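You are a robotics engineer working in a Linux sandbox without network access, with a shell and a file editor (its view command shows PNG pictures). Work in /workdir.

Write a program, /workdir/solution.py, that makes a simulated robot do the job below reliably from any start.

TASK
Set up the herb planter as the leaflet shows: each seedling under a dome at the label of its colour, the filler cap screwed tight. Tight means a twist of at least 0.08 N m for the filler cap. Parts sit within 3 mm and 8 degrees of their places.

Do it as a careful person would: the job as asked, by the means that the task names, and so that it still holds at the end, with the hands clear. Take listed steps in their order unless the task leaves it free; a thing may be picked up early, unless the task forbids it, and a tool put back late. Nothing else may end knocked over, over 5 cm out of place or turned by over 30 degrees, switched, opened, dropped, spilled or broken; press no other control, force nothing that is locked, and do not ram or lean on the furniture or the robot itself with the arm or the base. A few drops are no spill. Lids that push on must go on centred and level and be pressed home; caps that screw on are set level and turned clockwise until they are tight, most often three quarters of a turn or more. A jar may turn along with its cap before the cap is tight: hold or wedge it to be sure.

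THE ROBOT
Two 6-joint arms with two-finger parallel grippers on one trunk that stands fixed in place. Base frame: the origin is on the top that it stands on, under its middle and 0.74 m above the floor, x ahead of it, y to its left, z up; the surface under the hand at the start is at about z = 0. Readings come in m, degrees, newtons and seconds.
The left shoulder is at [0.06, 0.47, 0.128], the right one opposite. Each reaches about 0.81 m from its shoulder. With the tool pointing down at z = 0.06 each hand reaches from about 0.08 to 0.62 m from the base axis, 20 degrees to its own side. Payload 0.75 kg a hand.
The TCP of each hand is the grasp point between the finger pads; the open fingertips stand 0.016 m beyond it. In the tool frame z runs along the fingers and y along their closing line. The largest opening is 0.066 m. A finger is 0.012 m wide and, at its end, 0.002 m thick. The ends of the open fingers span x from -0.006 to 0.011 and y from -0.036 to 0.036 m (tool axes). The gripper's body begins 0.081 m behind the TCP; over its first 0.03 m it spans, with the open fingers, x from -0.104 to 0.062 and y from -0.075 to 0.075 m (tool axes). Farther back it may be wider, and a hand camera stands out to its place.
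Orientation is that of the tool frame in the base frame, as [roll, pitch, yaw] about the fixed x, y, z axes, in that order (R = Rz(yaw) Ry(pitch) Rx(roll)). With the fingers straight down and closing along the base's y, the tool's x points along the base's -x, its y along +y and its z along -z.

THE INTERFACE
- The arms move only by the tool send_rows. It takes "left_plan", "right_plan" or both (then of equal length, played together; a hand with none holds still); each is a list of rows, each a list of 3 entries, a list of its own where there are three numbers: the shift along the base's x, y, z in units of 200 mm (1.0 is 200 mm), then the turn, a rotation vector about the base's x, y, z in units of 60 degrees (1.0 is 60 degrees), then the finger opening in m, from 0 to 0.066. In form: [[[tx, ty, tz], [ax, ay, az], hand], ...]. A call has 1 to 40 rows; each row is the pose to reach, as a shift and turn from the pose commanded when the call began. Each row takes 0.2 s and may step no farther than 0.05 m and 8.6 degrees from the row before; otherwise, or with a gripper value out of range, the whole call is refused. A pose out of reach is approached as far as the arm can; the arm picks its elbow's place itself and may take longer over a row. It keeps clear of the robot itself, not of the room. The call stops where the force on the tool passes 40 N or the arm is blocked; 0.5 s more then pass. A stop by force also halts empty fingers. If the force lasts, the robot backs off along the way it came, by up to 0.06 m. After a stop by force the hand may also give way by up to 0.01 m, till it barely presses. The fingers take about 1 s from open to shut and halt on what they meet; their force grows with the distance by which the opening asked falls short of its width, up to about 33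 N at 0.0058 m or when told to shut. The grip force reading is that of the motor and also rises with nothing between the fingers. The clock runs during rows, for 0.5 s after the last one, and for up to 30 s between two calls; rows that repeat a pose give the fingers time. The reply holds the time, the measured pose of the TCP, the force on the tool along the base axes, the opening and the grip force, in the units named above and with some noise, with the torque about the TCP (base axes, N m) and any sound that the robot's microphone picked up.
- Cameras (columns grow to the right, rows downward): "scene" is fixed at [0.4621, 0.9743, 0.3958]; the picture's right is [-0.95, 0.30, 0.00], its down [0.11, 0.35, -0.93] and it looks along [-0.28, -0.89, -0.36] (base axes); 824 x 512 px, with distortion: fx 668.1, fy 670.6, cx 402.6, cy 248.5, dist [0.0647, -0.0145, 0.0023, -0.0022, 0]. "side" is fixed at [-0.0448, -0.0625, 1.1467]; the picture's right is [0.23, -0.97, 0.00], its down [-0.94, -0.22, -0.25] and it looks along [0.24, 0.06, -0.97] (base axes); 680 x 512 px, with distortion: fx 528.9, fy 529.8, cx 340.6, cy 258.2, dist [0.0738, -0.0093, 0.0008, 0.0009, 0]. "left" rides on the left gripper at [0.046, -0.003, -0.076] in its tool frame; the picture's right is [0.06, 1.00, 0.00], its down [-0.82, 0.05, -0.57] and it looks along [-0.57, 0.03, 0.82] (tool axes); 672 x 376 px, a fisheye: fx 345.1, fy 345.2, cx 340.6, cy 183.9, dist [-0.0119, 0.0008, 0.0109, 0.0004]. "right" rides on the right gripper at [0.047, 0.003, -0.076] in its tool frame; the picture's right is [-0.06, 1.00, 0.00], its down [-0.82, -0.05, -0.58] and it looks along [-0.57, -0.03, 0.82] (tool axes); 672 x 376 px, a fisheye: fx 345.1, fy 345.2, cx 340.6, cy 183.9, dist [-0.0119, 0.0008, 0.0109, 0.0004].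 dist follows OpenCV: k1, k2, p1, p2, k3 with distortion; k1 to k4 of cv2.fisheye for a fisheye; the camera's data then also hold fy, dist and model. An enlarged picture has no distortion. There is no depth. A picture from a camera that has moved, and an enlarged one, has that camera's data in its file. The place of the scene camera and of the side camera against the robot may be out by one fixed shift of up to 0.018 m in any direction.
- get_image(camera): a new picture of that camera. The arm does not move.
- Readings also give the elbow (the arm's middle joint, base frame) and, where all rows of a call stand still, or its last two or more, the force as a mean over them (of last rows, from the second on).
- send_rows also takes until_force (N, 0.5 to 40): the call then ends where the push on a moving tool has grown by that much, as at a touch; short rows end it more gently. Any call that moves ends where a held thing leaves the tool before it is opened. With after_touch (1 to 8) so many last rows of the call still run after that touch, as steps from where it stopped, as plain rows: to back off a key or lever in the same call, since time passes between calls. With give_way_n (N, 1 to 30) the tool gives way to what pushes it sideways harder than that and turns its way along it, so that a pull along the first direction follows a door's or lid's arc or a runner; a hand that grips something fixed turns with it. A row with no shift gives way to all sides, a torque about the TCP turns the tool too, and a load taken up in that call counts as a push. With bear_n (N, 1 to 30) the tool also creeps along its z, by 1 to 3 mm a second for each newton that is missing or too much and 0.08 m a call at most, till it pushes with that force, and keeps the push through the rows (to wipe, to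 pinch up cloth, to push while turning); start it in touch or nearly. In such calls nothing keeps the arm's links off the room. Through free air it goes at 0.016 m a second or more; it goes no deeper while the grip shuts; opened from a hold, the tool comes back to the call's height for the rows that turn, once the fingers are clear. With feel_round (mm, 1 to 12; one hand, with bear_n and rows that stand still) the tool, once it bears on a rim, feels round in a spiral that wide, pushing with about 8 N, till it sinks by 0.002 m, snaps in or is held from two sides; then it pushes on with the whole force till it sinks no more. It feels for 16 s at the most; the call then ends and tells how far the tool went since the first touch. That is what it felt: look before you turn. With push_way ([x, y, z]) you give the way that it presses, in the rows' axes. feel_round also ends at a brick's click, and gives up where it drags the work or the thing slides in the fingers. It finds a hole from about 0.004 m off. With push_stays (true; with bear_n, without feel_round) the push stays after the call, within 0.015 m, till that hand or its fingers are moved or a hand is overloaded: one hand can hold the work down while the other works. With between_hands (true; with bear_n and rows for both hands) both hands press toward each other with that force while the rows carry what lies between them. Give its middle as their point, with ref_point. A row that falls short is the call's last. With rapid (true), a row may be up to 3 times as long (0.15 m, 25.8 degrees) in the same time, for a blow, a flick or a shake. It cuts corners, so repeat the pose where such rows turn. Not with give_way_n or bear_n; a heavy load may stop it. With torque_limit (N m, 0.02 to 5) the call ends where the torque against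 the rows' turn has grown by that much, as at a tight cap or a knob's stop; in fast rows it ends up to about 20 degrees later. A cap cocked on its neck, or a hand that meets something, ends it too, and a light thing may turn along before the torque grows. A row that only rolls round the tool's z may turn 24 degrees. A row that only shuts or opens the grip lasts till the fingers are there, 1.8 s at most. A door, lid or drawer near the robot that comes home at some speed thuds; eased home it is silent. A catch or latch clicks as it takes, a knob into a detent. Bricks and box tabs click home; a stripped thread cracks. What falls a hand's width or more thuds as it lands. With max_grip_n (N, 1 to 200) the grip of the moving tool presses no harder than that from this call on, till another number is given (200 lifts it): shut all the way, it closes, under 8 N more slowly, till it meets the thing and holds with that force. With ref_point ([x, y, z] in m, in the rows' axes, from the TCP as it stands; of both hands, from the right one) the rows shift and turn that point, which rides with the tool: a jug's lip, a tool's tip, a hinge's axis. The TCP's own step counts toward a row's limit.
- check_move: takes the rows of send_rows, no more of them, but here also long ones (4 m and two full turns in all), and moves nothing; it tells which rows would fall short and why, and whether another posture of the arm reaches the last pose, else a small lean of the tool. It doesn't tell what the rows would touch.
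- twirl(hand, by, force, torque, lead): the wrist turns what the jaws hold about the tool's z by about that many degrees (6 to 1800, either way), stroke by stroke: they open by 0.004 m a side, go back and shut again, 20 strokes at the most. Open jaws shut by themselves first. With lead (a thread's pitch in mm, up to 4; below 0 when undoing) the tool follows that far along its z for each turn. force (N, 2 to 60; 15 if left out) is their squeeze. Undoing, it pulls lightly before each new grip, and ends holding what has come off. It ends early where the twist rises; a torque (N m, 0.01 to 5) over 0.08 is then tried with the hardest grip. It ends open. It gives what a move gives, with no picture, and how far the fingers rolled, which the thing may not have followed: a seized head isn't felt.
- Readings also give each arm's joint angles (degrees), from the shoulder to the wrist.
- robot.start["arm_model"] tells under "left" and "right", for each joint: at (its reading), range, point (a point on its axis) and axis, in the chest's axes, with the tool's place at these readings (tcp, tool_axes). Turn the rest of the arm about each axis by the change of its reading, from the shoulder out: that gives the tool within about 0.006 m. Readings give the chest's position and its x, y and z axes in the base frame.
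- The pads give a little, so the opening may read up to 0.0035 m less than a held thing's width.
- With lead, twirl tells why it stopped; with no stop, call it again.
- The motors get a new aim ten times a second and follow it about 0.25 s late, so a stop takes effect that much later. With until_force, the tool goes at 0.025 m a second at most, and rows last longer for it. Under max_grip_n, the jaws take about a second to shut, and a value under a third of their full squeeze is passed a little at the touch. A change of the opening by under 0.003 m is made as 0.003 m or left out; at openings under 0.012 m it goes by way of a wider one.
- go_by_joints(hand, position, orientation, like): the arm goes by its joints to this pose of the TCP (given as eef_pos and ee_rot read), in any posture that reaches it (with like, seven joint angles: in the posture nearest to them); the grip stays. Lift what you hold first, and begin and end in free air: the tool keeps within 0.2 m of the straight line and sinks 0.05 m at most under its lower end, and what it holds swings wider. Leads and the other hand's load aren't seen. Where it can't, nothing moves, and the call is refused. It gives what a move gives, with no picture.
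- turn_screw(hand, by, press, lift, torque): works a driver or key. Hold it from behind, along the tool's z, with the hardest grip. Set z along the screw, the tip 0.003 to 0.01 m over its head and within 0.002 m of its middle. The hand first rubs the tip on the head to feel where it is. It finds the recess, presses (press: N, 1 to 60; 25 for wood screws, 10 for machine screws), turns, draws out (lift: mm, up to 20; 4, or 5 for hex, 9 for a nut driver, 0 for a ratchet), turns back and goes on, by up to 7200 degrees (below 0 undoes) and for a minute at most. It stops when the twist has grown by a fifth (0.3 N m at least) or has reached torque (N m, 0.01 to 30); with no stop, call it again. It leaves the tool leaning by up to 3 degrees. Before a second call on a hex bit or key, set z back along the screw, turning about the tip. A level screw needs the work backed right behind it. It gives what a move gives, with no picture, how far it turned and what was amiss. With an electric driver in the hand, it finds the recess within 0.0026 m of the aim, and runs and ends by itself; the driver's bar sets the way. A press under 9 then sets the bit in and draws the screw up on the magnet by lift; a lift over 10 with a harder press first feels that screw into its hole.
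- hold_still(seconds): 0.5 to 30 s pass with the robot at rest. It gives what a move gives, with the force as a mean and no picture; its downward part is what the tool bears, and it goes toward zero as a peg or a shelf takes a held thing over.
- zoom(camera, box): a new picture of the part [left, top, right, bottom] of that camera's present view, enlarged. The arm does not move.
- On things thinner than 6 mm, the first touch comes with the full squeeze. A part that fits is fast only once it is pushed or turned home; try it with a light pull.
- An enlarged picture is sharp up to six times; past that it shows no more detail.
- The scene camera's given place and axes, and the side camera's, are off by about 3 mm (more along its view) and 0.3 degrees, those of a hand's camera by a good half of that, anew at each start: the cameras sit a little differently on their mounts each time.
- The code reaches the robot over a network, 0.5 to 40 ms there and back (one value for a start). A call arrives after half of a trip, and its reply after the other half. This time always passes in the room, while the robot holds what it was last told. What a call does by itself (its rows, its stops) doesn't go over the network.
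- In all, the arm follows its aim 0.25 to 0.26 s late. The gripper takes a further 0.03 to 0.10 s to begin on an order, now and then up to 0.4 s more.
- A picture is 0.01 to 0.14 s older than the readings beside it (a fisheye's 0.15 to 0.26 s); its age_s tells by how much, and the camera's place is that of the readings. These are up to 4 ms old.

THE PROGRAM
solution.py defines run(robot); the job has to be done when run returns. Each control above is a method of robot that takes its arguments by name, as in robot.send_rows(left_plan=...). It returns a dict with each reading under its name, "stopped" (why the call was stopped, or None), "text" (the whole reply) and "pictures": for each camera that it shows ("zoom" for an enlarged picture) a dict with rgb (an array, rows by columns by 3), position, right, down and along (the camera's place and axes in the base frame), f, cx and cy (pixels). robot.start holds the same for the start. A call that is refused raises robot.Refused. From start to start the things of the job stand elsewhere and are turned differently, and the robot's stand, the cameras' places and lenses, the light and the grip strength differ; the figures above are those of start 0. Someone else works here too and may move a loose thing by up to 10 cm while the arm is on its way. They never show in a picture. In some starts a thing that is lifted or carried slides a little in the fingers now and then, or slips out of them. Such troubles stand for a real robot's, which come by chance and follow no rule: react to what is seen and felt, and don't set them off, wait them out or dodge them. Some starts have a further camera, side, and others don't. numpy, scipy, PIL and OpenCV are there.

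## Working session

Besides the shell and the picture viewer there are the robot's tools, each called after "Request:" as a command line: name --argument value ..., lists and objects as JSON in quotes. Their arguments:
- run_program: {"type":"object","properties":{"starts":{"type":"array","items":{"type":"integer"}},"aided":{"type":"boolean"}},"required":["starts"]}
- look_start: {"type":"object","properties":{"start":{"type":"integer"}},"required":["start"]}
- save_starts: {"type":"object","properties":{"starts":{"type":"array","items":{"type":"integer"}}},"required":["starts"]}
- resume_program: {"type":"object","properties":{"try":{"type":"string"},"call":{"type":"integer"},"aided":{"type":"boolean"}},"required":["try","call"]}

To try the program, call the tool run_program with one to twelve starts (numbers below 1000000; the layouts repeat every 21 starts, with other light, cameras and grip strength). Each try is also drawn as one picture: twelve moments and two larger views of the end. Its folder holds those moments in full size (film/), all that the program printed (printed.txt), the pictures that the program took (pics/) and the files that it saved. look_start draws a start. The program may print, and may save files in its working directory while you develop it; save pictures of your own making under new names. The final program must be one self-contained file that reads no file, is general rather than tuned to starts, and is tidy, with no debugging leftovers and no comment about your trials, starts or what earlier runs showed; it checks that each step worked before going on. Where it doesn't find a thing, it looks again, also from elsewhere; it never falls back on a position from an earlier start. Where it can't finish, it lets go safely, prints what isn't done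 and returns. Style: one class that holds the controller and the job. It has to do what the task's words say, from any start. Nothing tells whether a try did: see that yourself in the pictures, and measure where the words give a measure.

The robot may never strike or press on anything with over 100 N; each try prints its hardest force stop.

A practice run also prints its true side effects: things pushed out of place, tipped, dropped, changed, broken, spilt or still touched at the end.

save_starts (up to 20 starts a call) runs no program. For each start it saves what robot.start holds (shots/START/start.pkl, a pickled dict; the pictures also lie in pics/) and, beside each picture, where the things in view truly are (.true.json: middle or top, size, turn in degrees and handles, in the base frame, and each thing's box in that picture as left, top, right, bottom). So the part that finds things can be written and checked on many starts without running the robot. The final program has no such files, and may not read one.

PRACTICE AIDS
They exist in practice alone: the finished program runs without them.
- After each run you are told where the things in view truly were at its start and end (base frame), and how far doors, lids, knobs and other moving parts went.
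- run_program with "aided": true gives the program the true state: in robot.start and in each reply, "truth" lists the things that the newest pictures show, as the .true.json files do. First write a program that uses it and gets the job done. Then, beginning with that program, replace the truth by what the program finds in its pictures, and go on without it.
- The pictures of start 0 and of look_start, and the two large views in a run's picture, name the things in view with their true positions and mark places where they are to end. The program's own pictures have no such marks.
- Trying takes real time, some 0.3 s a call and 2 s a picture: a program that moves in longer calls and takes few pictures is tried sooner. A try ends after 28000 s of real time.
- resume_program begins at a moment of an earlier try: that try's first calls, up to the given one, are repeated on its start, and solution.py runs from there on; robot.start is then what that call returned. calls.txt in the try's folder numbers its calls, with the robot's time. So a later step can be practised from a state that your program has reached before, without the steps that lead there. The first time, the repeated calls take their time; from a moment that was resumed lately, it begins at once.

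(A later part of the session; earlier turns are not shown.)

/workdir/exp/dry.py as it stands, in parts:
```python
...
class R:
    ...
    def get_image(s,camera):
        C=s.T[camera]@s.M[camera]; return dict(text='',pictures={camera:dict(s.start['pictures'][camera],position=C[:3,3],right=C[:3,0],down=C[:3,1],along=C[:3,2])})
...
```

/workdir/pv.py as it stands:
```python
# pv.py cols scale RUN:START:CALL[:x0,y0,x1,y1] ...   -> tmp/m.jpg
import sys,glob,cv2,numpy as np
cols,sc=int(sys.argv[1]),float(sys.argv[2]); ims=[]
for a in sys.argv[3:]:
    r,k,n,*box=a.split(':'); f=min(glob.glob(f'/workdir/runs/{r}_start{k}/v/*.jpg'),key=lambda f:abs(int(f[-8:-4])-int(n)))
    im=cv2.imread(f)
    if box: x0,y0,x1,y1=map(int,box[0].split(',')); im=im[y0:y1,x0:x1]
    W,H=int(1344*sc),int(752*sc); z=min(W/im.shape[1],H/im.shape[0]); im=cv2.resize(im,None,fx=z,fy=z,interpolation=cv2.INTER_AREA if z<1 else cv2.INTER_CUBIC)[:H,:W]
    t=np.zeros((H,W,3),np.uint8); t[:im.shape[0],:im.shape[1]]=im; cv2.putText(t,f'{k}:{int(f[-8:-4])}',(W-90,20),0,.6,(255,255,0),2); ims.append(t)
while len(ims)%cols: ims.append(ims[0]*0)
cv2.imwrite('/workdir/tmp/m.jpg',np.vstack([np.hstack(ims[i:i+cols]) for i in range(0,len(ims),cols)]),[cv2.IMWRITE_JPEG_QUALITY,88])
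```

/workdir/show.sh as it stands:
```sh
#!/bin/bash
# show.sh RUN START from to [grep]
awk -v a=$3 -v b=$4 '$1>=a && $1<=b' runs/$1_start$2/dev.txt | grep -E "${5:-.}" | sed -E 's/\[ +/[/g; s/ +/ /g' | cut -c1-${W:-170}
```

```bash
cd /workdir && W=190 ./show.sh 030 114 423 530
```

```text
 423 1073 1026 look right tcp [283.02 -83.57 278.36]
 423 1073 1026 deck True sh 0.98 len 99 shown 0.20 chi 0.3 d [0.39 0.06 0.21] [0.01 -0.03 -0.01] 
 423 1073 1027 tray True sh 0.88 len 55 shown 0.71 chi 0.4 d [-0.45 0.04 -0.31] [0.06 -0.10 -0.04] 
 423 1073 1027 cap True sh 0.82 len 25 shown 1.00 chi 0.3 d [0.05 -0.06 -0.25] [0.09 0.11 0.01] 
 423 1073 1028 post True sh 0.92 len 87 shown 0.86 chi 1.1 d [0.25 0.64 1.16] [0.49 -0.09 -0.47] 
 423 1073 1028 DONE post [-0.08 -0.08 0.14] [0.09 0.08 -0.25] None
 423 1073 1028 STATE before hood 423
 423 1073 1038 PLAN hood left lean 0 w 26 z 20 cost 2.4 ([0.14, 0.06], 0)
 424 1087 1044 travel right miss [0.18 -0.05 0.03 0.01 0.11 0.29] q [8.18 -22.80 98.96 -0.60 104.82 7.23]
 425 1093 1047 travel left miss [0.03 0.06 0.02 0.15 -0.10 -0.15] q [-27.84 18.62 95.93 2.55 65.57 60.72]
 426 1093 1048 look left tcp [438.46 276.06 70.27]
 426 1093 1048 hood True sh 0.99 len 187 shown 0.58 chi 1.1 d [0.20 0.04 0.36] [-0.06 0.04 -0.09] 
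 426 1093 1049 tray True sh 0.90 len 58 shown 0.28 chi 0.1 d [0.07 0.09 -0.16] [-0.01 0.01 -0.00] 
 427 1095 1050 grip left 0.0460 width 45.9
 428 1097 1050 steer left free miss [-0.21 -0.65 -0.73] rot [0.26 -0.02 0.35] z 52.1
 429 1097 1052 look left tcp [438.95 277.37 52.86]
 429 1097 1052 hood True sh 0.99 len 170 shown 0.47 chi 1.1 d [0.20 0.23 0.13] [0.02 0.09 0.01] 
 429 1097 1052 tray True sh 0.88 len 44 shown 0.17 chi 0.2 d [0.00 0.14 -0.06] [-0.06 0.09 0.02] 
 430 1099 1053 steer left touch miss [0.67 0.87 -0.23] rot [0.04 0.03 -0.42] z 32.6
 431 1101 1055 grip left 0.0000 width 25.1
 432 1104 1056 steer left free miss [-0.11 -0.04 1.12] rot [-0.19 -0.17 -0.19] z 75.0
 435 1123 1072 travel left miss [0.15 -0.17 -0.08 0.00 0.10 -0.07] q [-80.02 16.64 98.42 2.71 65.25 158.23]
 436 1123 1073 look left tcp [136.67 64.10 73.31]
 436 1123 1073 deck True sh 1.00 len 42 shown 0.04 chi 1.7 d [-0.38 -0.43 -0.04] [-0.09 0.12 0.09] 
 436 1123 1075 hood True sh 0.92 len 114 shown 0.30 chi 2.0 d [-0.52 -0.50 0.38] [0.17 -0.10 0.21] 
 437 1125 1076 steer left free miss [-0.40 1.27 -1.97] rot [0.08 -0.36 0.03] z 41.6
 438 1125 1078 look left tcp [138.84 62.48 43.56]
 438 1125 1078 deck True sh 0.89 len 23 shown 0.02 chi 6.9 d [0.99 0.55 0.11] [0.06 -0.18 -0.06] 
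 438 1125 1078 hood True sh 0.68 len 84 shown 0.30 chi 14.6 d [0.89 -0.39 -0.01] [0.18 -0.09 -0.01] 
 439 1127 1079 steer left free miss [-0.25 0.23 -0.02] rot [-0.14 -0.06 -0.11] z 35.7
 439 1127 1079 OVER hood table [0.36 0.17 3.03 0.14 -0.06 -0.11] | 
 440 1128 1080 steer left touch miss [-0.43 0.89 -2.76] rot [0.15 -0.19 -0.09] z 29.7
 440 1128 1080 lower hood -0.0030 -0.0002
 441 1130 1081 grip left 0.0460 width 46.2
 442 1132 1082 steer left free miss [-0.37 0.53 0.62] rot [-0.06 0.01 -0.24] z 69.0
 443 1133 1083 grip left 0.0660 width 66.0
 444 1133 1084 look left tcp [139.46 62.42 68.47]
 444 1133 1084 deck True sh 0.83 len 28 shown 0.03 chi 0.9 d [-0.11 -0.28 -0.03] [-0.04 0.13 -0.01] 
 444 1133 1084 hood True sh 0.73 len 136 shown 0.57 chi 0.5 d [1.24 -0.19 -0.26] [-0.05 -0.07 -0.07] 
 444 1133 1085 PLAN hood right lean 0 w 26 z 20 cost 0.4 None
 446 1149 1091 travel left miss [0.07 0.11 -0.14 -0.22 -0.20 0.07] q [-9.08 -24.47 100.52 2.99 104.23 -11.06]
 448 1163 1097 travel right miss [-0.15 -0.16 0.20 -0.07 -0.35 -0.11] q [81.54 42.09 56.93 -0.96 82.78 -39.12]
 449 1163 1098 look right tcp [136.63 62.06 68.69]
 449 1163 1098 hood True sh 0.72 len 129 shown 0.54 chi 0.5 d [-0.33 0.17 0.37] [0.04 0.05 0.04] 
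 449 1163 1098 deck True sh 0.93 len 50 shown 0.05 chi 0.8 d [-0.18 -0.21 -0.01] [0.08 0.12 -0.09] 
 450 1165 1099 grip right 0.0460 width 45.9
 451 1166 1100 steer right free miss [0.24 1.22 -0.29] rot [0.08 0.06 -0.03] z 52.0
 452 1166 1102 look right tcp [138.08 61.18 52.27]
 452 1166 1102 hood True sh 0.65 len 98 shown 0.41 chi 2.7 d [0.08 -0.51 -0.01] [-0.20 -0.09 0.05] 
 452 1166 1102 deck True sh 0.96 len 43 shown 0.04 chi 0.8 d [0.02 -0.42 -0.08] [0.02 0.07 -0.15] 
 453 1169 1104 steer right touch miss [-0.72 -0.76 1.36] rot [0.12 -0.10 0.04] z 32.5
 454 1170 1105 steer right touch miss [-0.91 -0.85 1.27] rot [-0.18 -0.20 0.04] z 32.5
 455 1171 1106 steer right touch miss [-0.22 -1.05 1.34] rot [-0.08 0.10 0.04] z 32.5
 456 1174 1107 grip right 0.0000 width 25.1
 457 1176 1109 steer right free miss [-0.91 -1.52 -0.76] rot [-0.19 0.11 0.06] z 73.8
 458 1184 1116 travel right miss [0.13 -0.09 -0.05 0.02 0.02 -0.09] q [60.51 23.82 45.75 -1.11 111.66 -18.50]
 459 1184 1117 look right tcp [282.34 -77.18 285.98]
 459 1184 1118 dome 2 True sh 0.80 len 23 shown 0.47 chi 0.2 d [0.13 -0.04 -0.12] [-0.21 0.06 0.00] 
 459 1184 1119 post True sh 0.81 len 13 shown 0.56 chi 1.0 d [0.63 -0.74 -0.04] [-0.30 0.06 -0.16] 
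 459 1184 1119 hood True sh 0.92 len 109 shown 0.29 chi 3.1 d [-0.74 -0.42 0.88] [0.32 -0.38 0.43] 
 460 1186 1121 steer right free miss [-0.55 0.16 0.08] rot [0.23 0.17 -0.13] z 279.1
 461 1186 1122 look right tcp [282.32 -78.21 279.00]
 461 1186 1122 deck True sh 1.00 len 16 shown 0.03 chi 0.9 d [0.66 0.02 -0.08] [-0.02 0.02 -0.12] 
 461 1186 1123 dome 2 True sh 0.76 len 23 shown 0.46 chi 2.6 d [-0.57 -0.63 0.15] [-0.25 -0.07 -0.03] 
 461 1186 1123 post True sh 0.94 len 17 shown 0.55 chi 2.2 d [0.50 -1.18 -0.03] [-0.45 0.08 -0.19] 
 461 1186 1124 hood True sh 0.88 len 105 shown 0.29 chi 7.4 d [0.27 -0.55 0.06] [0.22 -0.04 0.07] 
 461 1186 1124 doubt post hood 0.50
 463 1199 1134 travel left miss [0.20 0.02 0.07 0.08 -0.16 0.01] q [-93.90 11.53 66.10 42.31 80.88 -64.64]
 464 1199 1135 look left tcp [158.08 -9.64 334.41]
 464 1199 1136 post True sh 0.71 len 10 shown 0.15 chi 10.7 d [2.75 -1.08 0.12] [0.07 0.29 -0.25] 
 464 1199 1136 hood True sh 0.92 len 80 shown 0.36 chi 4.1 d [-1.04 0.70 -1.27] [-0.15 0.51 -0.03] 
 465 1199 1137 look left zoom tcp [158.79 -8.99 334.77]
 465 1199 1137 post True sh 0.57 len 12 shown 0.10 chi 0.1 d [-0.01 0.14 -0.01] [-0.01 0.07 -0.07] 
 465 1199 1138 hood True sh 0.94 len 77 shown 0.19 chi 16.5 d [-1.62 0.04 0.86] [0.20 -0.00 -0.44] 
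 465 1199 1138 doubt post hood 0.56
 465 1199 1138 doubt post hood 0.56
 466 1201 1139 steer right free miss [-0.14 -0.58 2.48] rot [0.13 -0.28 0.18] z 273.0
 467 1203 1140 steer right free miss [0.54 1.17 -4.69] rot [-0.06 0.32 -0.01] z 273.0
 468 1204 1141 steer right free miss [0.07 0.37 -1.08] rot [-0.06 0.02 -0.02] z 273.0
 468 1204 1141 OVER hood post [0.36 0.04 30.08 0.06 0.02 -0.02] | 
 469 1206 1142 steer right touch miss [-0.06 -0.53 0.90] rot [0.15 -0.09 -0.04] z 265.0
 469 1206 1142 lower hood 0.0210 0.0201
 470 1207 1145 steer right touch miss [-0.51 0.18 0.10] rot [-0.05 -0.19 -0.05] z 257.0
 470 1207 1145 lower hood 0.0130 0.0129
 471 1208 1147 steer right touch miss [0.75 0.17 0.36] rot [0.16 0.01 -0.07] z 249.0
 471 1208 1147 lower hood 0.0050 0.0046
 472 1210 1149 steer right touch miss [0.57 0.90 -4.61] rot [-0.24 0.72 -0.08] z 241.0
 472 1210 1149 lower hood -0.0030 0.0016
 472 1210 1149 WIGGLE hood 0.9000
 473 1215 1158 lower hood -0.0030 0.0013
 474 1216 1159 grip right 0.0460 width 46.2
 475 1219 1160 steer right free miss [-0.17 0.01 1.16] rot [0.18 -0.30 0.07] z 282.8
 476 1220 1161 grip right 0.0660 width 66.0
 477 1220 1162 look right tcp [281.09 -80.41 281.94]
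 477 1220 1162 deck True sh 0.87 len 28 shown 0.07 chi 1.2 d [-0.75 0.44 0.18] [0.04 0.10 0.39] 
 477 1220 1162 cap True sh 0.81 len 23 shown 1.00 chi 0.3 d [-0.29 0.14 0.04] [-0.11 0.06 -0.01] 
 477 1220 1162 dome 1 True sh 0.75 len 15 shown 0.32 chi 0.0 d [-0.10 0.04 0.03] [0.01 0.01 -0.01] 
 477 1220 1162 post True sh 0.66 len 21 shown 0.69 chi 12.0 d [-0.11 0.20 -0.06] [1.10 4.12 0.10] 
 477 1220 1162 hood True sh 0.96 len 143 shown 0.46 chi 185.0 d [-9.50 -0.17 0.78] [3.01 -3.76 0.58] 
 477 1220 1163 PLAN hood right lean 0 w 26 z 20 cost 0.3 None
 479 1233 1168 travel left miss [0.32 0.08 -0.22 -0.24 0.06 0.14] q [-9.34 -24.45 100.58 3.05 103.86 -11.13]
 480 1237 1170 travel right miss [0.06 -0.14 0.13 -0.23 -0.09 0.06] q [62.53 20.96 50.74 -4.40 108.26 -17.89]
 481 1237 1171 look right tcp [275.66 -78.71 284.06]
 481 1237 1171 deck True sh 0.92 len 27 shown 0.07 chi 2.2 d [-0.79 0.67 0.31] [-0.01 0.18 0.29] 
 481 1237 1171 cap True sh 0.85 len 24 shown 1.00 chi 0.4 d [-0.20 0.23 0.12] [-0.12 0.09 -0.01] 
 481 1237 1171 dome 1 True sh 0.78 len 18 shown 0.39 chi 0.3 d [-0.21 0.08 0.10] [-0.07 0.12 -0.01] 
 481 1237 1171 post True sh 0.65 len 19 shown 0.71 chi 15.8 d [-0.36 -0.60 -0.12] [0.95 0.14 0.17] 
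 481 1237 1171 hood True sh 0.97 len 148 shown 0.47 chi 1.1 d [-0.12 0.32 -0.16] [-0.02 0.05 0.07] 
 482 1239 1172 grip right 0.0460 width 45.9
 483 1241 1173 steer right free miss [-0.36 0.51 -0.33] rot [-0.13 0.07 0.14] z 267.5
 484 1241 1174 look right tcp [276.22 -79.50 267.87]
 484 1241 1174 deck True sh 0.97 len 24 shown 0.05 chi 2.5 d [0.15 1.03 0.01] [-0.02 -0.08 0.29] 
 484 1241 1174 tray True sh 0.91 len 57 shown 0.87 chi 3.1 d [-0.80 -0.71 -1.33] [0.05 0.16 -0.03] 
 484 1241 1174 cap True sh 0.99 len 18 shown 0.68 chi 0.7 d [0.27 0.35 -0.05] [-0.11 0.07 -0.05] 
 484 1241 1174 dome 1 True sh 0.88 len 12 shown 0.25 chi 0.3 d [-0.04 -0.14 0.01] [-0.14 -0.05 -0.00] 
 484 1241 1174 dome 2 True sh 0.96 len 14 shown 0.26 chi 1.0 d [-0.06 0.46 -0.01] [0.07 0.25 0.05] 
 484 1241 1174 post False sh 0.49 len 18 shown 0.69 chi 5.4 d [-0.31 0.07 -0.12] [0.53 0.31 0.46] 
 484 1241 1175 hood True sh 0.94 len 118 shown 0.35 chi 1.6 d [-0.24 -0.20 -0.44] [0.05 -0.02 0.07] 
 485 1244 1176 steer right touch miss [0.38 0.28 0.78] rot [-0.09 0.09 -0.04] z 247.0
 486 1246 1179 grip right 0.0000 width 25.1
 487 1248 1182 steer right free miss [-0.22 -0.19 -0.55] rot [-0.14 0.10 0.09] z 288.4
 488 1254 1185 travel right miss [0.05 -0.14 0.00 0.21 0.05 0.13] q [60.55 14.87 59.76 -1.33 102.30 -18.62]
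 489 1254 1186 look right tcp [273.61 -93.12 285.43]
 489 1254 1186 deck True sh 0.89 len 13 shown 0.03 chi 0.0 d [0.01 -0.14 0.03] [-0.01 -0.00 -0.01] 
 489 1254 1186 dome 2 False sh 0.63 len 20 shown 0.50 chi 0.7 d [-0.30 -0.30 -0.14] [0.03 0.36 -0.00] 
 489 1254 1186 post True sh 0.95 len 16 shown 0.54 chi 1.6 d [0.42 -0.30 -0.04] [-0.41 -0.01 -0.10] 
 489 1254 1187 hood True sh 0.87 len 104 shown 0.28 chi 1.6 d [0.04 -0.59 -0.01] [-0.15 -0.63 0.36] 
 490 1256 1188 steer right free miss [-0.97 -0.47 0.67] rot [-0.19 -0.09 -0.05] z 279.6
 491 1256 1189 look right tcp [274.23 -92.55 278.89]
 491 1256 1189 deck True sh 0.88 len 12 shown 0.03 chi 0.1 d [0.01 -0.03 0.04] [-0.00 -0.01 0.15] 
 491 1256 1190 dome 2 True sh 0.74 len 23 shown 0.45 chi 1.2 d [-0.78 -0.32 -0.03] [-0.02 0.33 -0.01] 
 491 1256 1190 post True sh 0.92 len 16 shown 0.52 chi 0.8 d [0.22 -0.06 0.00] [-0.21 0.04 -0.05] 
 491 1256 1190 hood True sh 0.84 len 100 shown 0.28 chi 1.1 d [-0.04 -0.20 0.07] [0.02 -0.22 0.16] 
 491 1256 1190 doubt post hood 0.51
 493 1269 1199 travel left miss [0.18 0.17 -0.13 0.06 -0.15 0.11] q [-94.64 13.96 62.83 42.49 82.03 -64.75]
 494 1269 1200 look left tcp [152.16 -20.05 333.48]
 494 1269 1200 post True sh 0.56 len 7 shown 0.15 chi 18.0 d [-3.82 1.40 -0.27] [-0.12 -0.33 0.32] 
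 494 1269 1201 hood True sh 0.93 len 90 shown 0.43 chi 13.4 d [1.94 -1.49 -0.47] [0.17 0.69 -0.40] 
 495 1269 1202 look left zoom tcp [152.16 -20.56 334.21]
 495 1269 1202 post False sh 0.20 len 4 shown 0.10 chi 1.2 d [-0.48 0.14 -0.04] [-0.04 -0.11 0.02] 
 495 1269 1202 post False sh 0.50 len 10 shown 0.10 chi 5.3 d [-5.74 2.66 -0.12] [-0.05 -0.09 0.47] 
 495 1269 1203 post False sh 0.52 len 12 shown 0.11 chi 12.0 d [5.17 26.43 7.01] [0.71 -1.24 -2.65] 
 495 1269 1203 hood True sh 0.96 len 78 shown 0.18 chi 1.7 d [-0.28 -2.27 1.14] [-0.72 -0.09 0.01] 
 495 1269 1203 doubt post hood 6.48
 496 1272 1204 travel left miss [0.02 0.06 -0.01 0.14 -0.05 -0.23] q [-94.52 14.21 61.97 42.20 82.47 -64.02]
 497 1272 1205 look left tcp [153.33 -21.41 335.02]
 497 1272 1206 hood True sh 0.96 len 98 shown 0.45 chi 2.4 d [0.34 1.18 -0.34] [0.32 0.29 0.13] 
 498 1272 1207 look left zoom tcp [153.11 -21.11 335.41]
 498 1272 1208 post True sh 0.59 len 10 shown 0.08 chi 1.4 d [-6.84 3.03 -0.58] [-0.09 -0.10 0.47] 
 498 1272 1208 hood True sh 0.93 len 89 shown 0.22 chi 2.6 d [-0.43 -0.29 0.60] [0.06 0.05 0.00] 
 498 1272 1208 doubt post hood 3.84
 500 1284 1217 travel left miss [-0.02 -0.11 -0.07 -0.01 0.23 -0.29] q [-46.20 11.66 65.96 -35.68 78.53 56.82]
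 501 1284 1218 look left tcp [312.58 41.14 334.28]
 501 1284 1218 deck True sh 0.75 len 10 shown 0.05 chi 9.4 d [1.77 -1.08 2.14] [0.06 -0.58 -0.95] 
 501 1284 1218 dome 3 True sh 0.83 len 24 shown 0.54 chi 2.2 d [0.97 -0.56 0.83] [0.06 0.16 0.63] 
 501 1284 1218 post True sh 0.84 len 24 shown 0.44 chi 4.5 d [0.66 0.92 1.18] [-0.26 0.25 -0.47] 
 501 1284 1219 hood True sh 0.82 len 86 shown 0.70 chi 38.0 d [-1.07 1.21 -3.48] [-0.17 0.23 -0.27] 
 502 1284 1220 look left zoom tcp [313.04 41.68 332.37]
 502 1284 1220 deck True sh 0.93 len 13 shown 0.02 chi 4.0 d [0.73 -0.81 0.16] [-0.35 -0.25 0.05] 
 502 1284 1221 dome 3 True sh 0.99 len 77 shown 0.45 chi 6.9 d [2.22 -0.45 -1.28] [-0.32 0.55 0.17] 
 502 1284 1221 post True sh 0.72 len 62 shown 0.42 chi 18.7 d [-0.24 -1.09 0.14] [-0.95 -0.03 2.05] 
 502 1284 1221 hood True sh 0.92 len 129 shown 0.47 chi 4.8 d [-0.61 0.84 0.56] [0.40 -0.15 0.44] 
 502 1284 1221 doubt post hood 0.85
 503 1287 1222 steer right free miss [-0.08 -0.17 -0.22] rot [0.15 0.09 0.08] z 276.3
 503 1287 1222 OVER hood post [-0.25 -0.04 29.20 -0.15 0.09 0.08] | 
 504 1288 1224 steer right touch miss [0.31 1.03 -1.99] rot [-0.05 0.09 0.07] z 268.3
 504 1288 1224 lower hood 0.0210 0.0231
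 505 1290 1226 steer right touch miss [0.38 1.17 -9.44] rot [-0.44 1.50 0.12] z 260.4
 505 1290 1226 lower hood 0.0130 0.0225
 505 1290 1226 WIGGLE hood 0.9000
 506 1295 1235 lower hood 0.0130 0.0225
 506 1295 1235 WIGGLE hood 1.8000
 507 1300 1243 lower hood 0.0130 0.0228
 508 1302 1245 steer right touch miss [-0.82 0.16 -0.58] rot [0.03 -0.10 0.11] z 289.3
 508 1302 1245 TROUBLE the hood does not go home
 509 1305 1246 grip right 0.0000 width 25.1
 510 1312 1251 travel left miss [0.21 -0.06 -0.18 0.05 0.05 0.22] q [-9.17 -24.33 100.43 2.30 103.95 -11.22]
 511 1314 1252 travel right miss [0.09 0.01 0.27 -0.13 -0.32 0.07] q [59.83 16.92 55.66 -0.11 104.73 -19.58]
 512 1314 1253 look right tcp [277.76 -89.03 290.66]
 512 1314 1253 deck False sh 0.54 len 12 shown 0.04 chi 13.2 d [0.17 -3.60 -0.15] [0.01 -0.06 0.25] 
 512 1314 1253 dome 2 False sh 0.31 len 11 shown 0.57 chi 0.2 d [0.42 -0.22 -0.16] [-0.05 0.00 0.02] 
 512 1314 1253 post True sh 0.91 len 16 shown 0.52 chi 3.5 d [-0.70 -1.27 -0.03] [0.01 -0.22 -0.12] 
 512 1314 1254 hood True sh 0.89 len 106 shown 0.29 chi 5.3 d [1.20 -1.01 2.65] [-0.38 -0.75 0.17] 
 513 1316 1255 steer right free miss [-1.17 -0.17 -0.68] rot [-0.11 0.11 -0.07] z 280.1
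 514 1316 1256 look right tcp [279.90 -86.59 280.76]
 514 1316 1256 deck True sh 0.84 len 12 shown 0.03 chi 9.1 d [0.79 -2.09 -0.28] [-0.02 -0.09 0.47] 
 514 1316 1257 dome 2 False sh 0.80 len 31 shown 0.55 chi 53.5 d [6.46 -1.38 -0.95] [0.21 0.23 0.26] 
 514 1316 1257 post True sh 0.97 len 19 shown 0.52 chi 9.4 d [-0.13 0.69 -0.05] [-0.39 -0.22 0.08] 
 514 1316 1257 hood True sh 0.93 len 112 shown 0.29 chi 3.2 d [0.40 0.25 0.28] [0.11 0.20 0.08] 
 514 1316 1257 doubt post hood 0.74
 516 1329 1265 travel left miss [0.16 0.23 0.24 -0.04 -0.44 -0.03] q [-93.96 12.50 64.11 42.37 81.73 -64.21]
 517 1329 1266 look left tcp [158.27 -12.98 337.90]
 517 1329 1267 hood True sh 0.94 len 99 shown 0.47 chi 3.7 d [1.02 -0.59 -0.00] [0.24 0.74 -0.12] 
 518 1329 1268 look left zoom tcp [158.70 -12.71 338.22]
 518 1329 1268 post True sh 0.56 len 9 shown 0.08 chi 2.7 d [1.18 -0.42 0.07] [0.09 0.14 0.01] 
 518 1329 1268 hood True sh 0.98 len 92 shown 0.21 chi 12.2 d [-1.65 -1.05 0.03] [-0.25 -0.07 -0.26] 
 518 1329 1268 doubt post hood 0.56
 518 1329 1268 doubt post hood 0.56
 519 1332 1269 steer right free miss [0.05 0.37 0.37] rot [0.33 -0.12 -0.02] z 273.8
 519 1332 1269 OVER hood post [0.47 -0.17 28.67 -0.33 -0.12 -0.01] | 
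 520 1333 1271 steer right touch miss [1.28 1.09 -4.38] rot [-0.05 0.45 -0.03] z 265.8
 520 1333 1271 lower hood 0.0210 0.0255
 520 1333 1271 WIGGLE hood 0.9000
 521 1338 1280 lower hood 0.0210 0.0252
 521 1338 1280 WIGGLE hood 1.8000
 522 1344 1289 lower hood 0.0210 0.0256
 523 1345 1291 steer right touch miss [1.56 0.01 -11.82] rot [-0.42 1.73 0.13] z 257.8
 523 1345 1291 lower hood 0.0130 0.0248
 523 1345 1291 WIGGLE hood 0.9000
 524 1351 1298 lower hood 0.0130 0.0250
 524 1351 1298 WIGGLE hood 1.8000
 525 1356 1307 lower hood 0.0130 0.0251
 526 1358 1309 steer right touch miss [0.73 0.49 0.56] rot [0.16 -0.20 0.12] z 286.7
 526 1358 1309 TROUBLE the hood does not go home
 527 1360 1311 grip right 0.0000 width 25.1
 529 1372 1320 travel left miss [-0.20 -0.24 -0.13 0.07 0.18 -0.08] q [-8.71 -24.12 100.51 2.69 103.81 -10.78]
 530 1374 1321 travel right miss [-0.07 -0.35 0.41 0.08 -0.15 -0.04] q [60.00 16.85 56.67 -0.33 103.50 -19.66]
```

```bash
cd /workdir && python3 pv.py 2 1.0 030:114:461 030:114:464 030:114:465 030:114:477 030:114:481 030:114:502
```

```text
(no output)
```

View /workdir/tmp/m.jpg

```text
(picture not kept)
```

```bash
cd /workdir && cat src/b_parts.py
```

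```text
# ------------------------------------------------------------------ the parts' shapes (mm)

# Colour as log red/green and log blue/green (mean, mean, spread, spread), then its range of brightness.
COLOURS = {
    "none": (9, 9, 1, 1, 0, 0),
    "mirror": (0, 0, 9, 9, 0, 255),
    "table": (-0.13, -0.38, 0.06, 0.11, 20, 255),
    "white": (0.04, -0.12, 0.07, 0.11, 70, 255),
    "wood": (0.24, -0.62, 0.11, 0.2, 30, 255),
    "black": (0.0, -0.06, 0.07, 0.11, 0, 105),
    "blue": (-0.8, 0.55, 0.55, 0.3, 20, 255),
    "red": (1.25, -0.2, 0.5, 0.35, 25, 255),
    "cork": (0.35, -0.45, 0.16, 0.2, 40, 255),
    "soil": (0.33, -0.25, 0.16, 0.18, 12, 135),
    "green": (-0.85, -0.7, 0.36, 0.35, 22, 255),
    "purple": (0.42, 0.5, 0.28, 0.33, 18, 255),
    "yellow": (0.22, -1.6, 0.16, 0.55, 30, 255),
    "glass": (-0.15, -0.2, 0.08, 0.08, 35, 255),
}
COLOUR_ID = {name: k for k, name in enumerate(COLOURS)}
HERBS = ("green", "purple", "yellow")
TABLE = np.array([(-0.06, -0.66), (0.72, 0.65)])  # the corners of the ground that is searched (m)
HOLES = ((-85, -12), (0, -12), (85, -12))
STEM_HOLE, NECK, SOCKET = (124, 39), (-126, 41), (0, 44)


def solid(points, colour, hides_own=True):
    """A convex piece, as planes; it hides what lies behind it and is an obstacle."""
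    points = np.asarray(points, float) * MM
    planes = np.unique(ConvexHull(points).equations.round(6), axis=0)
    middle = (points.min(0) + points.max(0)) / 2
    return dict(planes=planes, colour=colour, hides_own=hides_own, middle=middle, points=points,
                radius=np.linalg.norm(points - middle, axis=1).max())


def block(x, y, z, colour, hides_own=True):
    return solid([(a, b, c) for a in x for b in y for c in z], colour, hides_own)


def drum(profile, colour, at=(0, 0), hides_own=True):
    turn = np.arange(16) * np.pi / 8
    return solid([(at[0] + r * np.cos(a), at[1] + r * np.sin(a), z) for r, z in profile for a in turn],
                 colour, hides_own)


def edge(points, tangent, face_a, face_b, spacing, rounding=0.0, crease=False):
    """Samples of an edge between two faces, each given as (normal, colour, width). The tangent runs with
    face a on its left. A crease shows by shading alone, face a being the brighter."""
    n = len(points)
    return dict(P=np.asarray(points, float) * MM, D=np.broadcast_to(unit(tangent), (n, 3)),
                A=np.broadcast_to(unit(face_a[0]), (n, 3)), B=np.broadcast_to(unit(face_b[0]), (n, 3)),
                a=np.full(n, COLOUR_ID[face_a[1]]), b=np.full(n, COLOUR_ID[face_b[1]]),
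                width_a=np.full(n, face_a[2] * MM), width_b=np.full(n, face_b[2] * MM),
                spacing=np.full(n, spacing * MM), rounding=np.full(n, rounding * MM), crease=np.full(n, crease))


def line(start, end, face_a, face_b, spacing=1.5, rounding=0.0, crease=False):
    start, end = np.array(start, float), np.array(end, float)
    length, tangent, trim = np.linalg.norm(end - start), unit(end - start), 1.0 + rounding
    along = np.linspace(trim, length - trim, max(2, int((length - 2 * trim) / spacing + 1.37)))
    return edge(start + along[:, None] * tangent, tangent, face_a, face_b, spacing, rounding, crease)


def sides(x, y):
    """Start, end and outward normal of a rectangle's sides, anticlockwise."""
    corners = np.array([(x[0], y[0], 0), (x[1], y[0], 0), (x[1], y[1], 0), (x[0], y[1], 0)], float)
    return [(p, q, unit(np.cross(q - p, UP))) for p, q in zip(corners, np.roll(corners, -1, 0))]


def box_edges(x, y, z, colour, crease=False, **options):
    edges, height = [], z[1] - z[0]
    for p, q, out in sides(x, y):
        top, bottom = UP * z[1], UP * z[0]
        edges += [line(p + top, q + top, (UP, colour, 50), (out, colour, height), crease=crease, **options),
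                  line(p + bottom, q + bottom, (out, colour, height), (-UP, colour, 50), **options),
                  line(p + bottom, p + top, (np.cross(out, UP), colour, 50), (out, colour, 50), **options)]
    return edges


def mouth_edges(x, y, z, colour, **options):
    """The edges of a rectangular opening in a top face."""
    return [line(q + UP * z, p + UP * z, (UP, colour, 50), (-out, colour, 50), crease=True, **options)
            for p, q, out in sides(x, y)]


def lathe(profile, at=(0, 0), spacing=1.5, skip=(), creases=()):
    """Edges and flanks of a turned shape. Its profile (r, z, colour of the stretch that follows, and any
    rounding) runs up the outside and down the inside; skip and creases are indices of its points."""
    at = np.array([at[0], at[1], 0.0])
    stretch = [np.subtract(q[:2], p[:2]) for p, q in zip(profile, profile[1:])]
    edges, flanks = [], []
    for k, (r, z, colour, *rounding) in enumerate(profile[:-1]):
        r1, z1 = profile[k + 1][:2]
        if z1 > z + 1 and colour != "none":
            flanks.append(dict(at=at * MM, ends=np.array([[r, z], [r1, z1]]) * MM, colour=COLOUR_ID[colour],
                               spacing=spacing * MM))
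        if k == 0 or k in skip:
            continue
        turn = np.linspace(0, 2 * np.pi, int(2 * np.pi * r / spacing), endpoint=False)
        out = np.stack([np.cos(turn), np.sin(turn), 0 * turn], 1)
        after, before = [(out * stretch[j][1] - UP * stretch[j][0], profile[j][2], np.linalg.norm(stretch[j]))
                         for j in (k, k - 1)]
        way, faces = (1, (after, before)) if stretch[k][1] > -1 else (-1, (before, after))
        edges.append(edge(at + out * r + UP * z, way * np.cross(UP, out), *faces, spacing, sum(rounding), k in creases))
    return edges, flanks


def skin(piece, spacing):
    """Points all over a solid's surface."""
    low, high = piece["points"].min(0), piece["points"].max(0)
    axes = [np.linspace(a, b, int((b - a) / (spacing * MM) + 1.9)) for a, b in zip(low, high)]
    grid = np.stack(np.meshgrid(*axes), -1).reshape(-1, 3)
    heights = grid @ piece["planes"][:, :3].T + piece["planes"][:, 3]
    height, face = heights.max(1), heights.argmax(1)
    points = (grid - piece["planes"][face, :3] * height[:, None])[np.abs(height) < 0.5 * spacing * MM]
    inside = (points @ piece["planes"][:, :3].T + piece["planes"][:, 3]).max(1) < 0.3 * MM
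    return np.vstack([piece["points"], points[inside]])


def shape(solids, edges=(), turned=(), spacing=14):
    edges = list(edges) + [e for ring, _ in turned for e in ring]
    for piece in solids:
        piece["skin"] = skin(piece, spacing)
    points = np.vstack([piece["skin"] for piece in solids])
    points = points[np.unique((points / (0.25 * spacing * MM)).round(), axis=0, return_index=True)[1]]
    low, high = points.min(0), points.max(0)
    return dict(solids=solids, flanks=[f for _, flanks in turned for f in flanks], points=points, low=low, high=high,
                colours={name for name, k in COLOUR_ID.items() if any((e["a"] == k).any() for e in edges)},
                corners=points[ConvexHull(points).vertices], middle=(low + high) / 2,
                radius=np.linalg.norm(points - (low + high) / 2, axis=1).max(),
                edges={key: np.concatenate([e[key] for e in edges]) for key in edges[0]} if edges else None)


def tank_shape():
    solids = [block((-150, 150), y, (0, 70), "white") for y in ((-65, -61), (61, 65))]
    solids += [block(x, (-65, 65), (0, 70), "white") for x in ((-150, -146), (146, 150))]
    solids.append(block((-150, 150), (-65, 65), (0, 4), "white"))
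    edges = []
    for p, q, out in sides((-150, 150), (-65, 65)):
        p, q = p + unit(q - p) * 7, q - unit(q - p) * 7
        edges += [line(p + 70 * UP, q + 70 * UP, (UP, "white", 50), (out, "white", 70), 3.0, 2.0),
                  line(p, q, (out, "mirror", 70), (-UP, "mirror", 50), 3.0, 4.4)]
    return shape(solids, edges, spacing=30)


def sleeve_shape():
    profile = [(16, 4, "none"), (16, 34, "mirror"), (12.8, 34, "mirror"), (12.8, 4, "none")]
    return shape([drum([(16, 4), (16, 34)], "white")], [], [lathe(profile, spacing=1.0, skip=(1,), creases=(2,))])


def deck_shape(labels=()):
    board, socket = ((-150, 150), (-65, 65), (6.4, 14)), ((-17, 17), (31, 57), (14, 42))
    solids = [block(*board, "wood", hides_own=False), block(*socket, "white"),
              drum([(12.4, 14), (12.4, 24)], "white", NECK)]
    edges = box_edges(*board, "wood", crease=True, spacing=2.5, rounding=0.8)
    edges += box_edges(*socket, "white", rounding=0.9) + mouth_edges((-10.2, 10.2), (37.8, 50.2), 40.5, "white")
    for (x, _), herb in zip(HOLES, labels):
        edges += [line(p + 14.2 * UP, q + 14.2 * UP, (UP, herb, 15), (UP, "wood", 15), spacing=2.0)
                  for p, q, _ in sides((x - 26, x + 26), (-61, -46))]
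    turned = [lathe([(40, 14, "wood"), (23.4, 14, "wood", 1.0), (23.4, 6.4, "wood"), (40, 6.4, "none")], at, 2.0)
              for at in HOLES]
    turned.append(lathe([(20, 14, "wood"), (5.5, 14, "wood", 1.0), (5.5, 6, "none")], STEM_HOLE, 1.0, creases=(1,)))
    turned.append(lathe([(12.4, 14, "white"), (12.4, 24.2, "white", 1.2), (8.7, 24.2, "white"), (8.7, 14, "none")],
                        NECK, 1.0, creases=(2,)))
    return shape(solids, edges, turned)


def float_shape():
    profile = [(0, 0, "cork"), (11.8, 0, "cork", 1.0), (11.8, 18, "cork", 0.8), (3.9, 18, "red"), (3.9, 84.5, "red"),
               (2, 89, "red"), (0, 89, "none")]
    return shape([drum([(12, 0), (12, 18)], "cork"), drum([(4, 18), (4, 84.5), (2, 89)], "red")], [],
                 [lathe(profile, spacing=1.0, skip=(4,))])


def cap_shape():
    profile = [(13.4, 12, "blue"), (13.4, 0, "blue"), (16.6, 0, "blue"), (16.6, 16, "blue", 1.6), (0, 16, "none")]
    return shape([drum([(16.8, 0), (16.8, 16)], "blue")], [], [lathe(profile, spacing=1.0, creases=(1,))])


def cup_shape():
    profile = [(0, 0), (17.5, 0), (23, 36), (28.9, 36), (28.9, 39), (25.7, 39), (25.7, 45.5), (23.7, 48), (21, 48),
               (21, 30)]
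    solids = [drum(profile[a:b], "black") for a, b in ((1, 3), (3, 5), (5, 8))]
    return shape(solids, [], [lathe([(r, z, "black") for r, z in profile], skip=(6,), creases=(8,))])


def seedling_shape(herb):
    solids = [drum([(13.4, 0), (19.1, 39.7), (19.1, 53)], "soil"), drum([(4, 53), (15, 64), (15, 73), (6, 79)], "none")]
    profile = [(0, 0, "soil"), (13.4, 0, "soil"), (19.1, 39.7, herb), (19.1, 53, "soil"), (0, 53, "none")]
    return shape(solids, [], [lathe(profile, spacing=1.0)])


def dome_shape():
    glass = [(28.7, 0), (28.7, 40.5), (26.5, 49), (20, 55), (7, 56.5)]
    knob = [(0, 56.5, "white"), (7, 56.5, "white"), (7, 69, "white", 1.7), (0, 69, "none")]
    return shape([drum(glass, "glass", hides_own=False), drum([(7, 56.5), (7, 69)], "white")], [],
                 [lathe([(r, z, "mirror") for r, z in [(0, 0)] + glass]), lathe(knob, spacing=0.8)])


def post_shape():
    """A bright metal bar, chamfered at its ends; it shows the same either way up."""
    x, y, edges = (-10, 10), (-6, 6), []
    for (p, q, out), (r, s, _) in zip(sides(x, y), sides((-8.6, 8.6), (-4.6, 4.6))):
        flank, chamfer = (out, "mirror", 150), (out + UP, "mirror", 2)
        edges += [line(p + 158.6 * UP, q + 158.6 * UP, (out + UP, "mirror", 9), flank, 1.0, crease=True),
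                  line(r + 160 * UP, s + 160 * UP, (UP, "mirror", 9), chamfer, 1.0, crease=True),
                  line(p + 1.4 * UP, q + 1.4 * UP, flank, (out - UP, "mirror", 9), 1.0, crease=True),
                  line(p + 1.4 * UP, p + 158.6 * UP, (np.cross(out, UP), "mirror", 50), (out, "mirror", 50), 2.0)]
    hull = [(a * k, b * m, z) for k in (1, -1) for m in (1, -1)
            for a, b, z in ((8.6, 4.6, 0), (10, 6, 1.4), (10, 6, 158.6), (8.6, 4.6, 160))]
    return shape([solid(hull, "mirror")], edges)


def hood_shape():
    boxes = [(((-17, 17), (-13, 13), (0, 30)), 1.1), (((-12, 12), (-40, -13), (0.4, 13.7)), 1.7),
             (((-115, 115), (-72, -40), (0.4, 18)), 3.9)]
    return shape([block(*size, "white") for size, _ in boxes],
                 [e for size, rounding in boxes for e in box_edges(*size, "white", rounding=rounding)])


def holder_shape(size, colour):
    return shape([block(*size, colour)], box_edges(*size, colour, spacing=2.0, rounding=1.2))


def leaflet_shape():
    corners = np.array([(-212, 0, 0), (212, 0, 0), (212, 170, 243), (-212, 170, 243)], float)
    front = np.cross(corners[1] - corners[0], corners[3] - corners[0])
    edges = [line(p, q, (front, "white", 50), (-front + np.cross(q - p, front) / 400, "white", 1), 4.0)
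             for p, q in zip(corners[[3, 0, 1]], corners[:3])]
    return shape([solid([*corners, (-212, 170, 0), (212, 170, 0)], "white")], edges, spacing=40)


def finger_shape(side):
    """One finger, its inner tip edge in the plane y = 0 of the tool."""
    sections = (((-2, 9), (0, 2), 17), ((-9, 14), (1, 11), -5), ((-19, 22), (3, 23), -34), ((-22, 32), (5, 33), -55),
                ((-22, 32), (6, 33), -80))
    hull = [(x, side * y, z) for xs, ys, z in sections for x in xs for y in ys]
    return shape([solid(hull, "black", hides_own=False)], spacing=16)


def tips_shape():
    """The outline of the open fingertips as the hand's own camera sees it."""
    corners = np.array([(13, 44, -5), (8.7, 34, 17), (8.7, 33, 17), (-1.5, 33, 17), (-8.1, 34.5, -5)])
    ends = [(corners[k], corners[k + 1]) for k in (0, 2, 3)]
    ends += [(q * [1, -1, 1], p * [1, -1, 1]) for p, q in ends]
    return shape([block((-20, 20), (-20, 20), (-120, -100), "black")],
                 [line(p, q, (-UP, "black", 500), (UP, "black", 500), 1.2) for p, q in ends])


SHAPES = {"tank": tank_shape(), "sleeve": sleeve_shape(), "deck": deck_shape(), "float": float_shape(),
          "cap": cap_shape(), "cup": cup_shape(), "dome": dome_shape(), "post": post_shape(), "hood": hood_shape(),
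          "stand": holder_shape(((-35, 35), (-35, 35), (0, 28)), "wood"),
          "tray": holder_shape(((-110, 110), (-25, 25), (0, 24)), "black"),
          "leaflet": leaflet_shape(), **{herb: seedling_shape(herb) for herb in HERBS}}
FINGERS, TIPS = [finger_shape(1), finger_shape(-1)], tips_shape()
PALM = shape([block((-24, 32), (-75, 75), (-112, -81), "black"), block((32, 65), (-23, 23), (-150, -66), "black"),
              block((-104, -24), (-26, 26), (-150, -90), "black"), block((-38, 38), (-38, 38), (-225, -112), "black")],
             spacing=22)
LINK = shape([block((-20, 320), (-40, 40), (-35, 35), "black")], spacing=45)
ARM_BASE = shape([drum([(108, 0), (108, 10)], "black"), drum([(70, 10), (70, 80)], "black"),
                  drum([(50, 80), (50, 190)], "black"), block((-190, -50), (-50, 50), (0, 70), "black")], spacing=40)
WALLS = shape([block((750, 800), (-800, 900), (0, 900), "white"), block((-300, 800), (-770, -720), (0, 900), "white")],
              spacing=500)
MAST = shape([drum([(48, 0), (48, 45)], "black"), drum([(36, 45), (36, 95)], "black"),
              solid([(x + dx, y, z) for x, z in ((0, 90), (-200, 700)) for dx in (-22, 22) for y in (-22, 22)],
                    "black")], spacing=40)
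```

```bash
cd /workdir && cat > solution.py <<'EOF'
def run(robot):
    for cam in ("scene", "right", "left"):
        r = robot.get_image(camera=cam)
        for t in r.get("truth", []):
            s = str(t)
            if any(k in s[:60] for k in ("hood", "post", "deck")):
                print(cam, s[:420])
    print(r["right_eef_pos"], r["right_ee_rot"])
EOF
sed -n 470,480p runs/030_start114/calls.txt | cut -c1-150; cat src/f_planter.py | sed -n 1,200p
```

```text
470 1207.0 s send_rows
471 1208.4 s send_rows
472 1209.7 s send_rows
473 1215.1 s send_rows
474 1216.5 s send_rows
475 1218.6 s send_rows
476 1220.0 s send_rows
477 1220.0 s get_image
478 1229.6 s send_rows
479 1232.7 s send_rows
480 1237.3 s send_rows
class Planter:
    """The controller and the job.

    All that is known is kept as a tree of frames (arm bases, hands, cameras, things) with one covariance, so
    that each picture corrects both the things' places and the arms' own errors. A step that goes wrong raises
    RuntimeError; the job then looks again and tries anew.
    """

    def __init__(self, robot):
        self.robot, self.nodes, self.cov, self.arms = robot, {}, np.zeros((0, 0)), {}
        self.floor, self.labels, self.shapes = SAFE_HEIGHT, None, dict(SHAPES)
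        self.gone, self.searches, self.refuted, self.done, self.trouble = set(), {}, [], [], None
        self.fixtures = [(MAST, np.eye(4))]
        for hand in HANDS:
            shoulder = frame(robot.start["chest position"] + np.array([0.06, 0.47 * SIDE[hand], 0]))
            mount = inv(read_frame(robot.start, hand)) @ camera_frame(robot.start["pictures"][hand])
            self.arms[hand] = dict(shoulder=shoulder, mount=mount, q=np.zeros(6), error=np.zeros(18), lead=np.zeros(12),
                                   lead_cov=np.zeros((18, 18)), opening=WIDE_OPEN, gain=np.ones(3), holds=None,
                                   mishaps=[])
            self.fixtures.append((ARM_BASE, frame(shoulder[:3, 3] * [1, 1, 0])))
            self.add(hand + " base", "table", shoulder, spread((8, 2.5, 2), (0.15, 0.3, 0.01)))
            self.add(hand, hand + " base", np.eye(4), np.diag(JOINT_ERROR ** 2))
            self.add(hand + " camera", hand, mount, spread(1.9, 0.2))
        self.read(robot.start)
        for hand in HANDS:
            self.guess_command(hand)

    # -------------------------------------------------------------- what is known

    def add(self, name, parent, pose, cov, kind=None):
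        """Enters a frame that rides on its parent and is known within cov."""
        if name not in self.nodes:
            size = len(self.cov)
            self.cov = np.pad(self.cov, (0, len(cov)))
            self.nodes[name] = dict(at=slice(size, size + len(cov)), J=np.eye(6))
        node = self.nodes[name]
        node.update(parent=parent, pose=pose, kind=kind, shape=self.shapes.get(kind), how=HANDLING.get(kind))
        self.cov[node["at"]] = self.cov[:, node["at"]] = 0
        self.cov[node["at"], node["at"]] = cov

    def place(self, name):
        return np.eye(4) if name == "table" else self.place(self.nodes[name]["parent"]) @ self.nodes[name]["pose"]

    def things(self):
        """The things whose place is known."""
        return [name for name, node in self.nodes.items() if node["kind"] and self.nodes[self.root(name)]["kind"]]

    def root(self, name):
        """The thing on the table, or in a hand, that a thing rides on."""
        parent = self.nodes[name]["parent"]
        return name if parent in ("table", *HANDS) else self.root(parent)

    def loose(self, name):
        """Whether a thing stands on the table, or has been set in its place and bears nothing."""
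        bears = any(node["parent"] == name for node in self.nodes.values())
        return self.nodes[name]["parent"] == "table" or name in self.done and not bears

    def relation(self, a, b):
        """The pose of b in a's axes, and how it changes with the errors of all frames."""
        T, H = self.place(b), np.zeros((6, len(self.cov)))
        for name, sign in ((a, -1), (b, 1)):
            while name != "table":
                node = self.nodes[name]
                H[:, node["at"]] += sign * adjoint(inv(T) @ self.place(name)) @ node["J"]
                name = node["parent"]
        return inv(self.place(a)) @ T, H

    def attach(self, name, parent):
        """Lets a thing ride on another from now on."""
        node = self.nodes[name]
        node["pose"], H = self.relation(parent, name)
        node["parent"] = parent
        self.cov[node["at"]] = H @ self.cov
        self.cov[:, node["at"]] = self.cov @ H.T

    def turn_frame(self, name, angle):
        """Turns the frame of a thing that looks the same either way."""
        node, A = self.nodes[name], adjoint(frame(yaw=-angle))
        node["pose"] = node["pose"] @ frame(yaw=angle)
        self.cov[node["at"]] = A @ self.cov[node["at"]]
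        self.cov[:, node["at"]] = self.cov[:, node["at"]] @ A.T

    def loosen(self, name, cov):
        at = self.nodes[name]["at"]
        self.cov[at, at] += cov

    def correct(self, change):
        for name, node in self.nodes.items():
            if name in self.arms:
                self.arms[name]["error"] += change[node["at"]]
                self.pose_hand(name)
            else:
                node["pose"] = node["pose"] @ step(change[node["at"]])

    def observe(self, a, b, info, vector):
        """Takes in a measurement of b's motion against a, given as information matrix and vector."""
        before, total = self.relation(a, b)[0], np.zeros(len(self.cov))
        for _ in range(3):
            T, H = self.relation(a, b)
            gain = self.cov @ H.T @ np.linalg.inv(np.eye(6) + info @ H @ self.cov @ H.T)
            change = gain @ (vector - info @ (motion(before, T) - H @ total)) - total
            self.correct(change)
            total += change
            if np.abs(change).max() < 2e-3:
                break
        self.cov -= gain @ info @ H @ self.cov
        self.cov = (self.cov + self.cov.T) / 2

    def constrain(self, a, b, rows, offsets, deviations):
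        """Takes in that b's motion against a, along each of rows, is about that offset."""
        weighted = np.array(rows, float).T / np.square(deviations)
        self.observe(a, b, weighted @ rows, weighted @ offsets)

    def doubt(self, a, b):
        """The greatest standard deviation of b's origin against a across b's z, and its bearing."""
        H = self.relation(a, b)[1][:2]
        values, axes = np.linalg.eigh(H @ self.cov @ H.T)
        x, y = self.place(b)[:2, :2] @ axes[:, 1]
        return np.sqrt(values[1]), np.arctan2(y, x)

    def slip(self, name):
        """How far a held part may slide between the fingertips and swing about them, in its own axes."""
        tool = inv(self.nodes[name]["pose"])
        return centred(SLIP, apply(tool, FINGERTIP), tool[:3, :3])

    def nudge(self, name):
        """How far a standing or lying thing may have gone unnoticed, in its own axes."""
        return centred(NUDGE, (0, 0, 0), self.place(name)[:3, :3].T)

    def pose_hand(self, hand):
        arm, node = self.arms[hand], self.nodes[hand]
        offset, sag, play = arm["error"].reshape(3, 6)
        arm["bias"] = offset + sag * arm["lever"] + play
        node["pose"], J = forward(arm["q"] + arm["bias"])
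        node["J"] = np.hstack([J, J * arm["lever"], J])

    def read(self, reply):
        """Takes in the readings; what was known of a joint's play fades as the joint turns."""
        for hand, arm in self.arms.items():
            arm["tool"] = read_frame(reply, hand)
            q = inverse(inv(arm["shoulder"]) @ arm["tool"])
            kept = np.exp(-np.maximum(np.abs(q - arm["q"]) - 0.1 * DEG, 0) / (4 * DEG))
            at = np.arange(12, 18) + self.nodes[hand]["at"].start
            self.cov[at] *= kept[:, None]
            self.cov[:, at] *= kept
            self.cov[at, at] += (1 - kept ** 2) * JOINT_ERROR[12:] ** 2
            arm["error"][12:] *= kept
            arm.update(q=q, lever=leverage(q), width=reply[hand + "_grip_width"])
            self.pose_hand(hand)

    # -------------------------------------------------------------- room to move

    def posture(self, hand, tools):
        """The joint readings at which the tool truly is at these frames."""
        return inverse(inv(self.place(hand + " base")) @ tools) - self.arms[hand]["bias"]

    def body(self, hand, q):
        """The frames of upper arm, forearm and tool at these joint readings."""
        frames = links(q + self.arms[hand]["bias"])
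        return [self.place(hand + " base") @ frames[k] for k in (1, 2, -1)]

    def arm_shapes(self, hand):
        upper, fore, tool = self.body(hand, self.arms[hand]["q"])
        fingers = [(finger, tool @ T) for finger, T in finger_frames(self.arms[hand]["width"])]
        return [(LINK, upper), (LINK, fore), (PALM, tool)] + fingers

    def standing(self, without=()):
        return [(self.nodes[name]["shape"], self.place(name)) for name in self.things() if name not in without]

    def bulk(self, without):
        """All that is in the way but one thing; a lost thing counts as being where it was last."""
        return [(node["shape"], self.place(name)) for name, node in self.nodes.items()
                if node["shape"] and name != without] + self.fixtures

    def room(self, hand, q):
        """At each of these postures, how near the arm and its load come to each obstacle, and last to the floor."""
        arm = self.arms[hand]
        points = hand_points(arm["width"])
        if arm["holds"]:
            node = self.nodes[arm["holds"]]
            points = np.vstack([points, apply(node["pose"], node["shape"]["points"])])
        _, fore, tool = self.body(hand, q)
        points = np.concatenate([carried(tool, points), carried(fore, LINK["points"])], -2)
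        return np.concatenate([gaps(points, self.bulk(arm["holds"]) + self.arm_shapes(OTHER[hand])),
                               points[..., 2:].min(-2) - self.floor], -1)

    def route(self, hand, goal, effort=0):
        """The postures to pass on the way to goal, and what share of the wanted room that way lacks. If no plain
        way is free, that many bends of the best one are tried."""
        start, rng = self.arms[hand]["q"], np.random.default_rng(0)
        first, last = self.room(hand, np.array([start, goal]))
        widening = np.r_[np.full(len(first) - 1, 0.15), 0.3]

        def lack(via):
            path = np.vstack([np.linspace(a, b, 2 + int(np.abs(b - a) @ SWING / 0.02))
                              for a, b in zip([start, *via], [*via, goal])])
            gone = np.r_[0, np.cumsum(np.abs(np.diff(path, axis=0)) @ SWING)][:, None]
            wanted = np.minimum(np.minimum(first + widening * gone, last + widening * (gone[-1] - gone)) - 0.003, 0.025)
            return ((wanted - self.room(hand, path)) / np.maximum(wanted, 0.006)).max()
```

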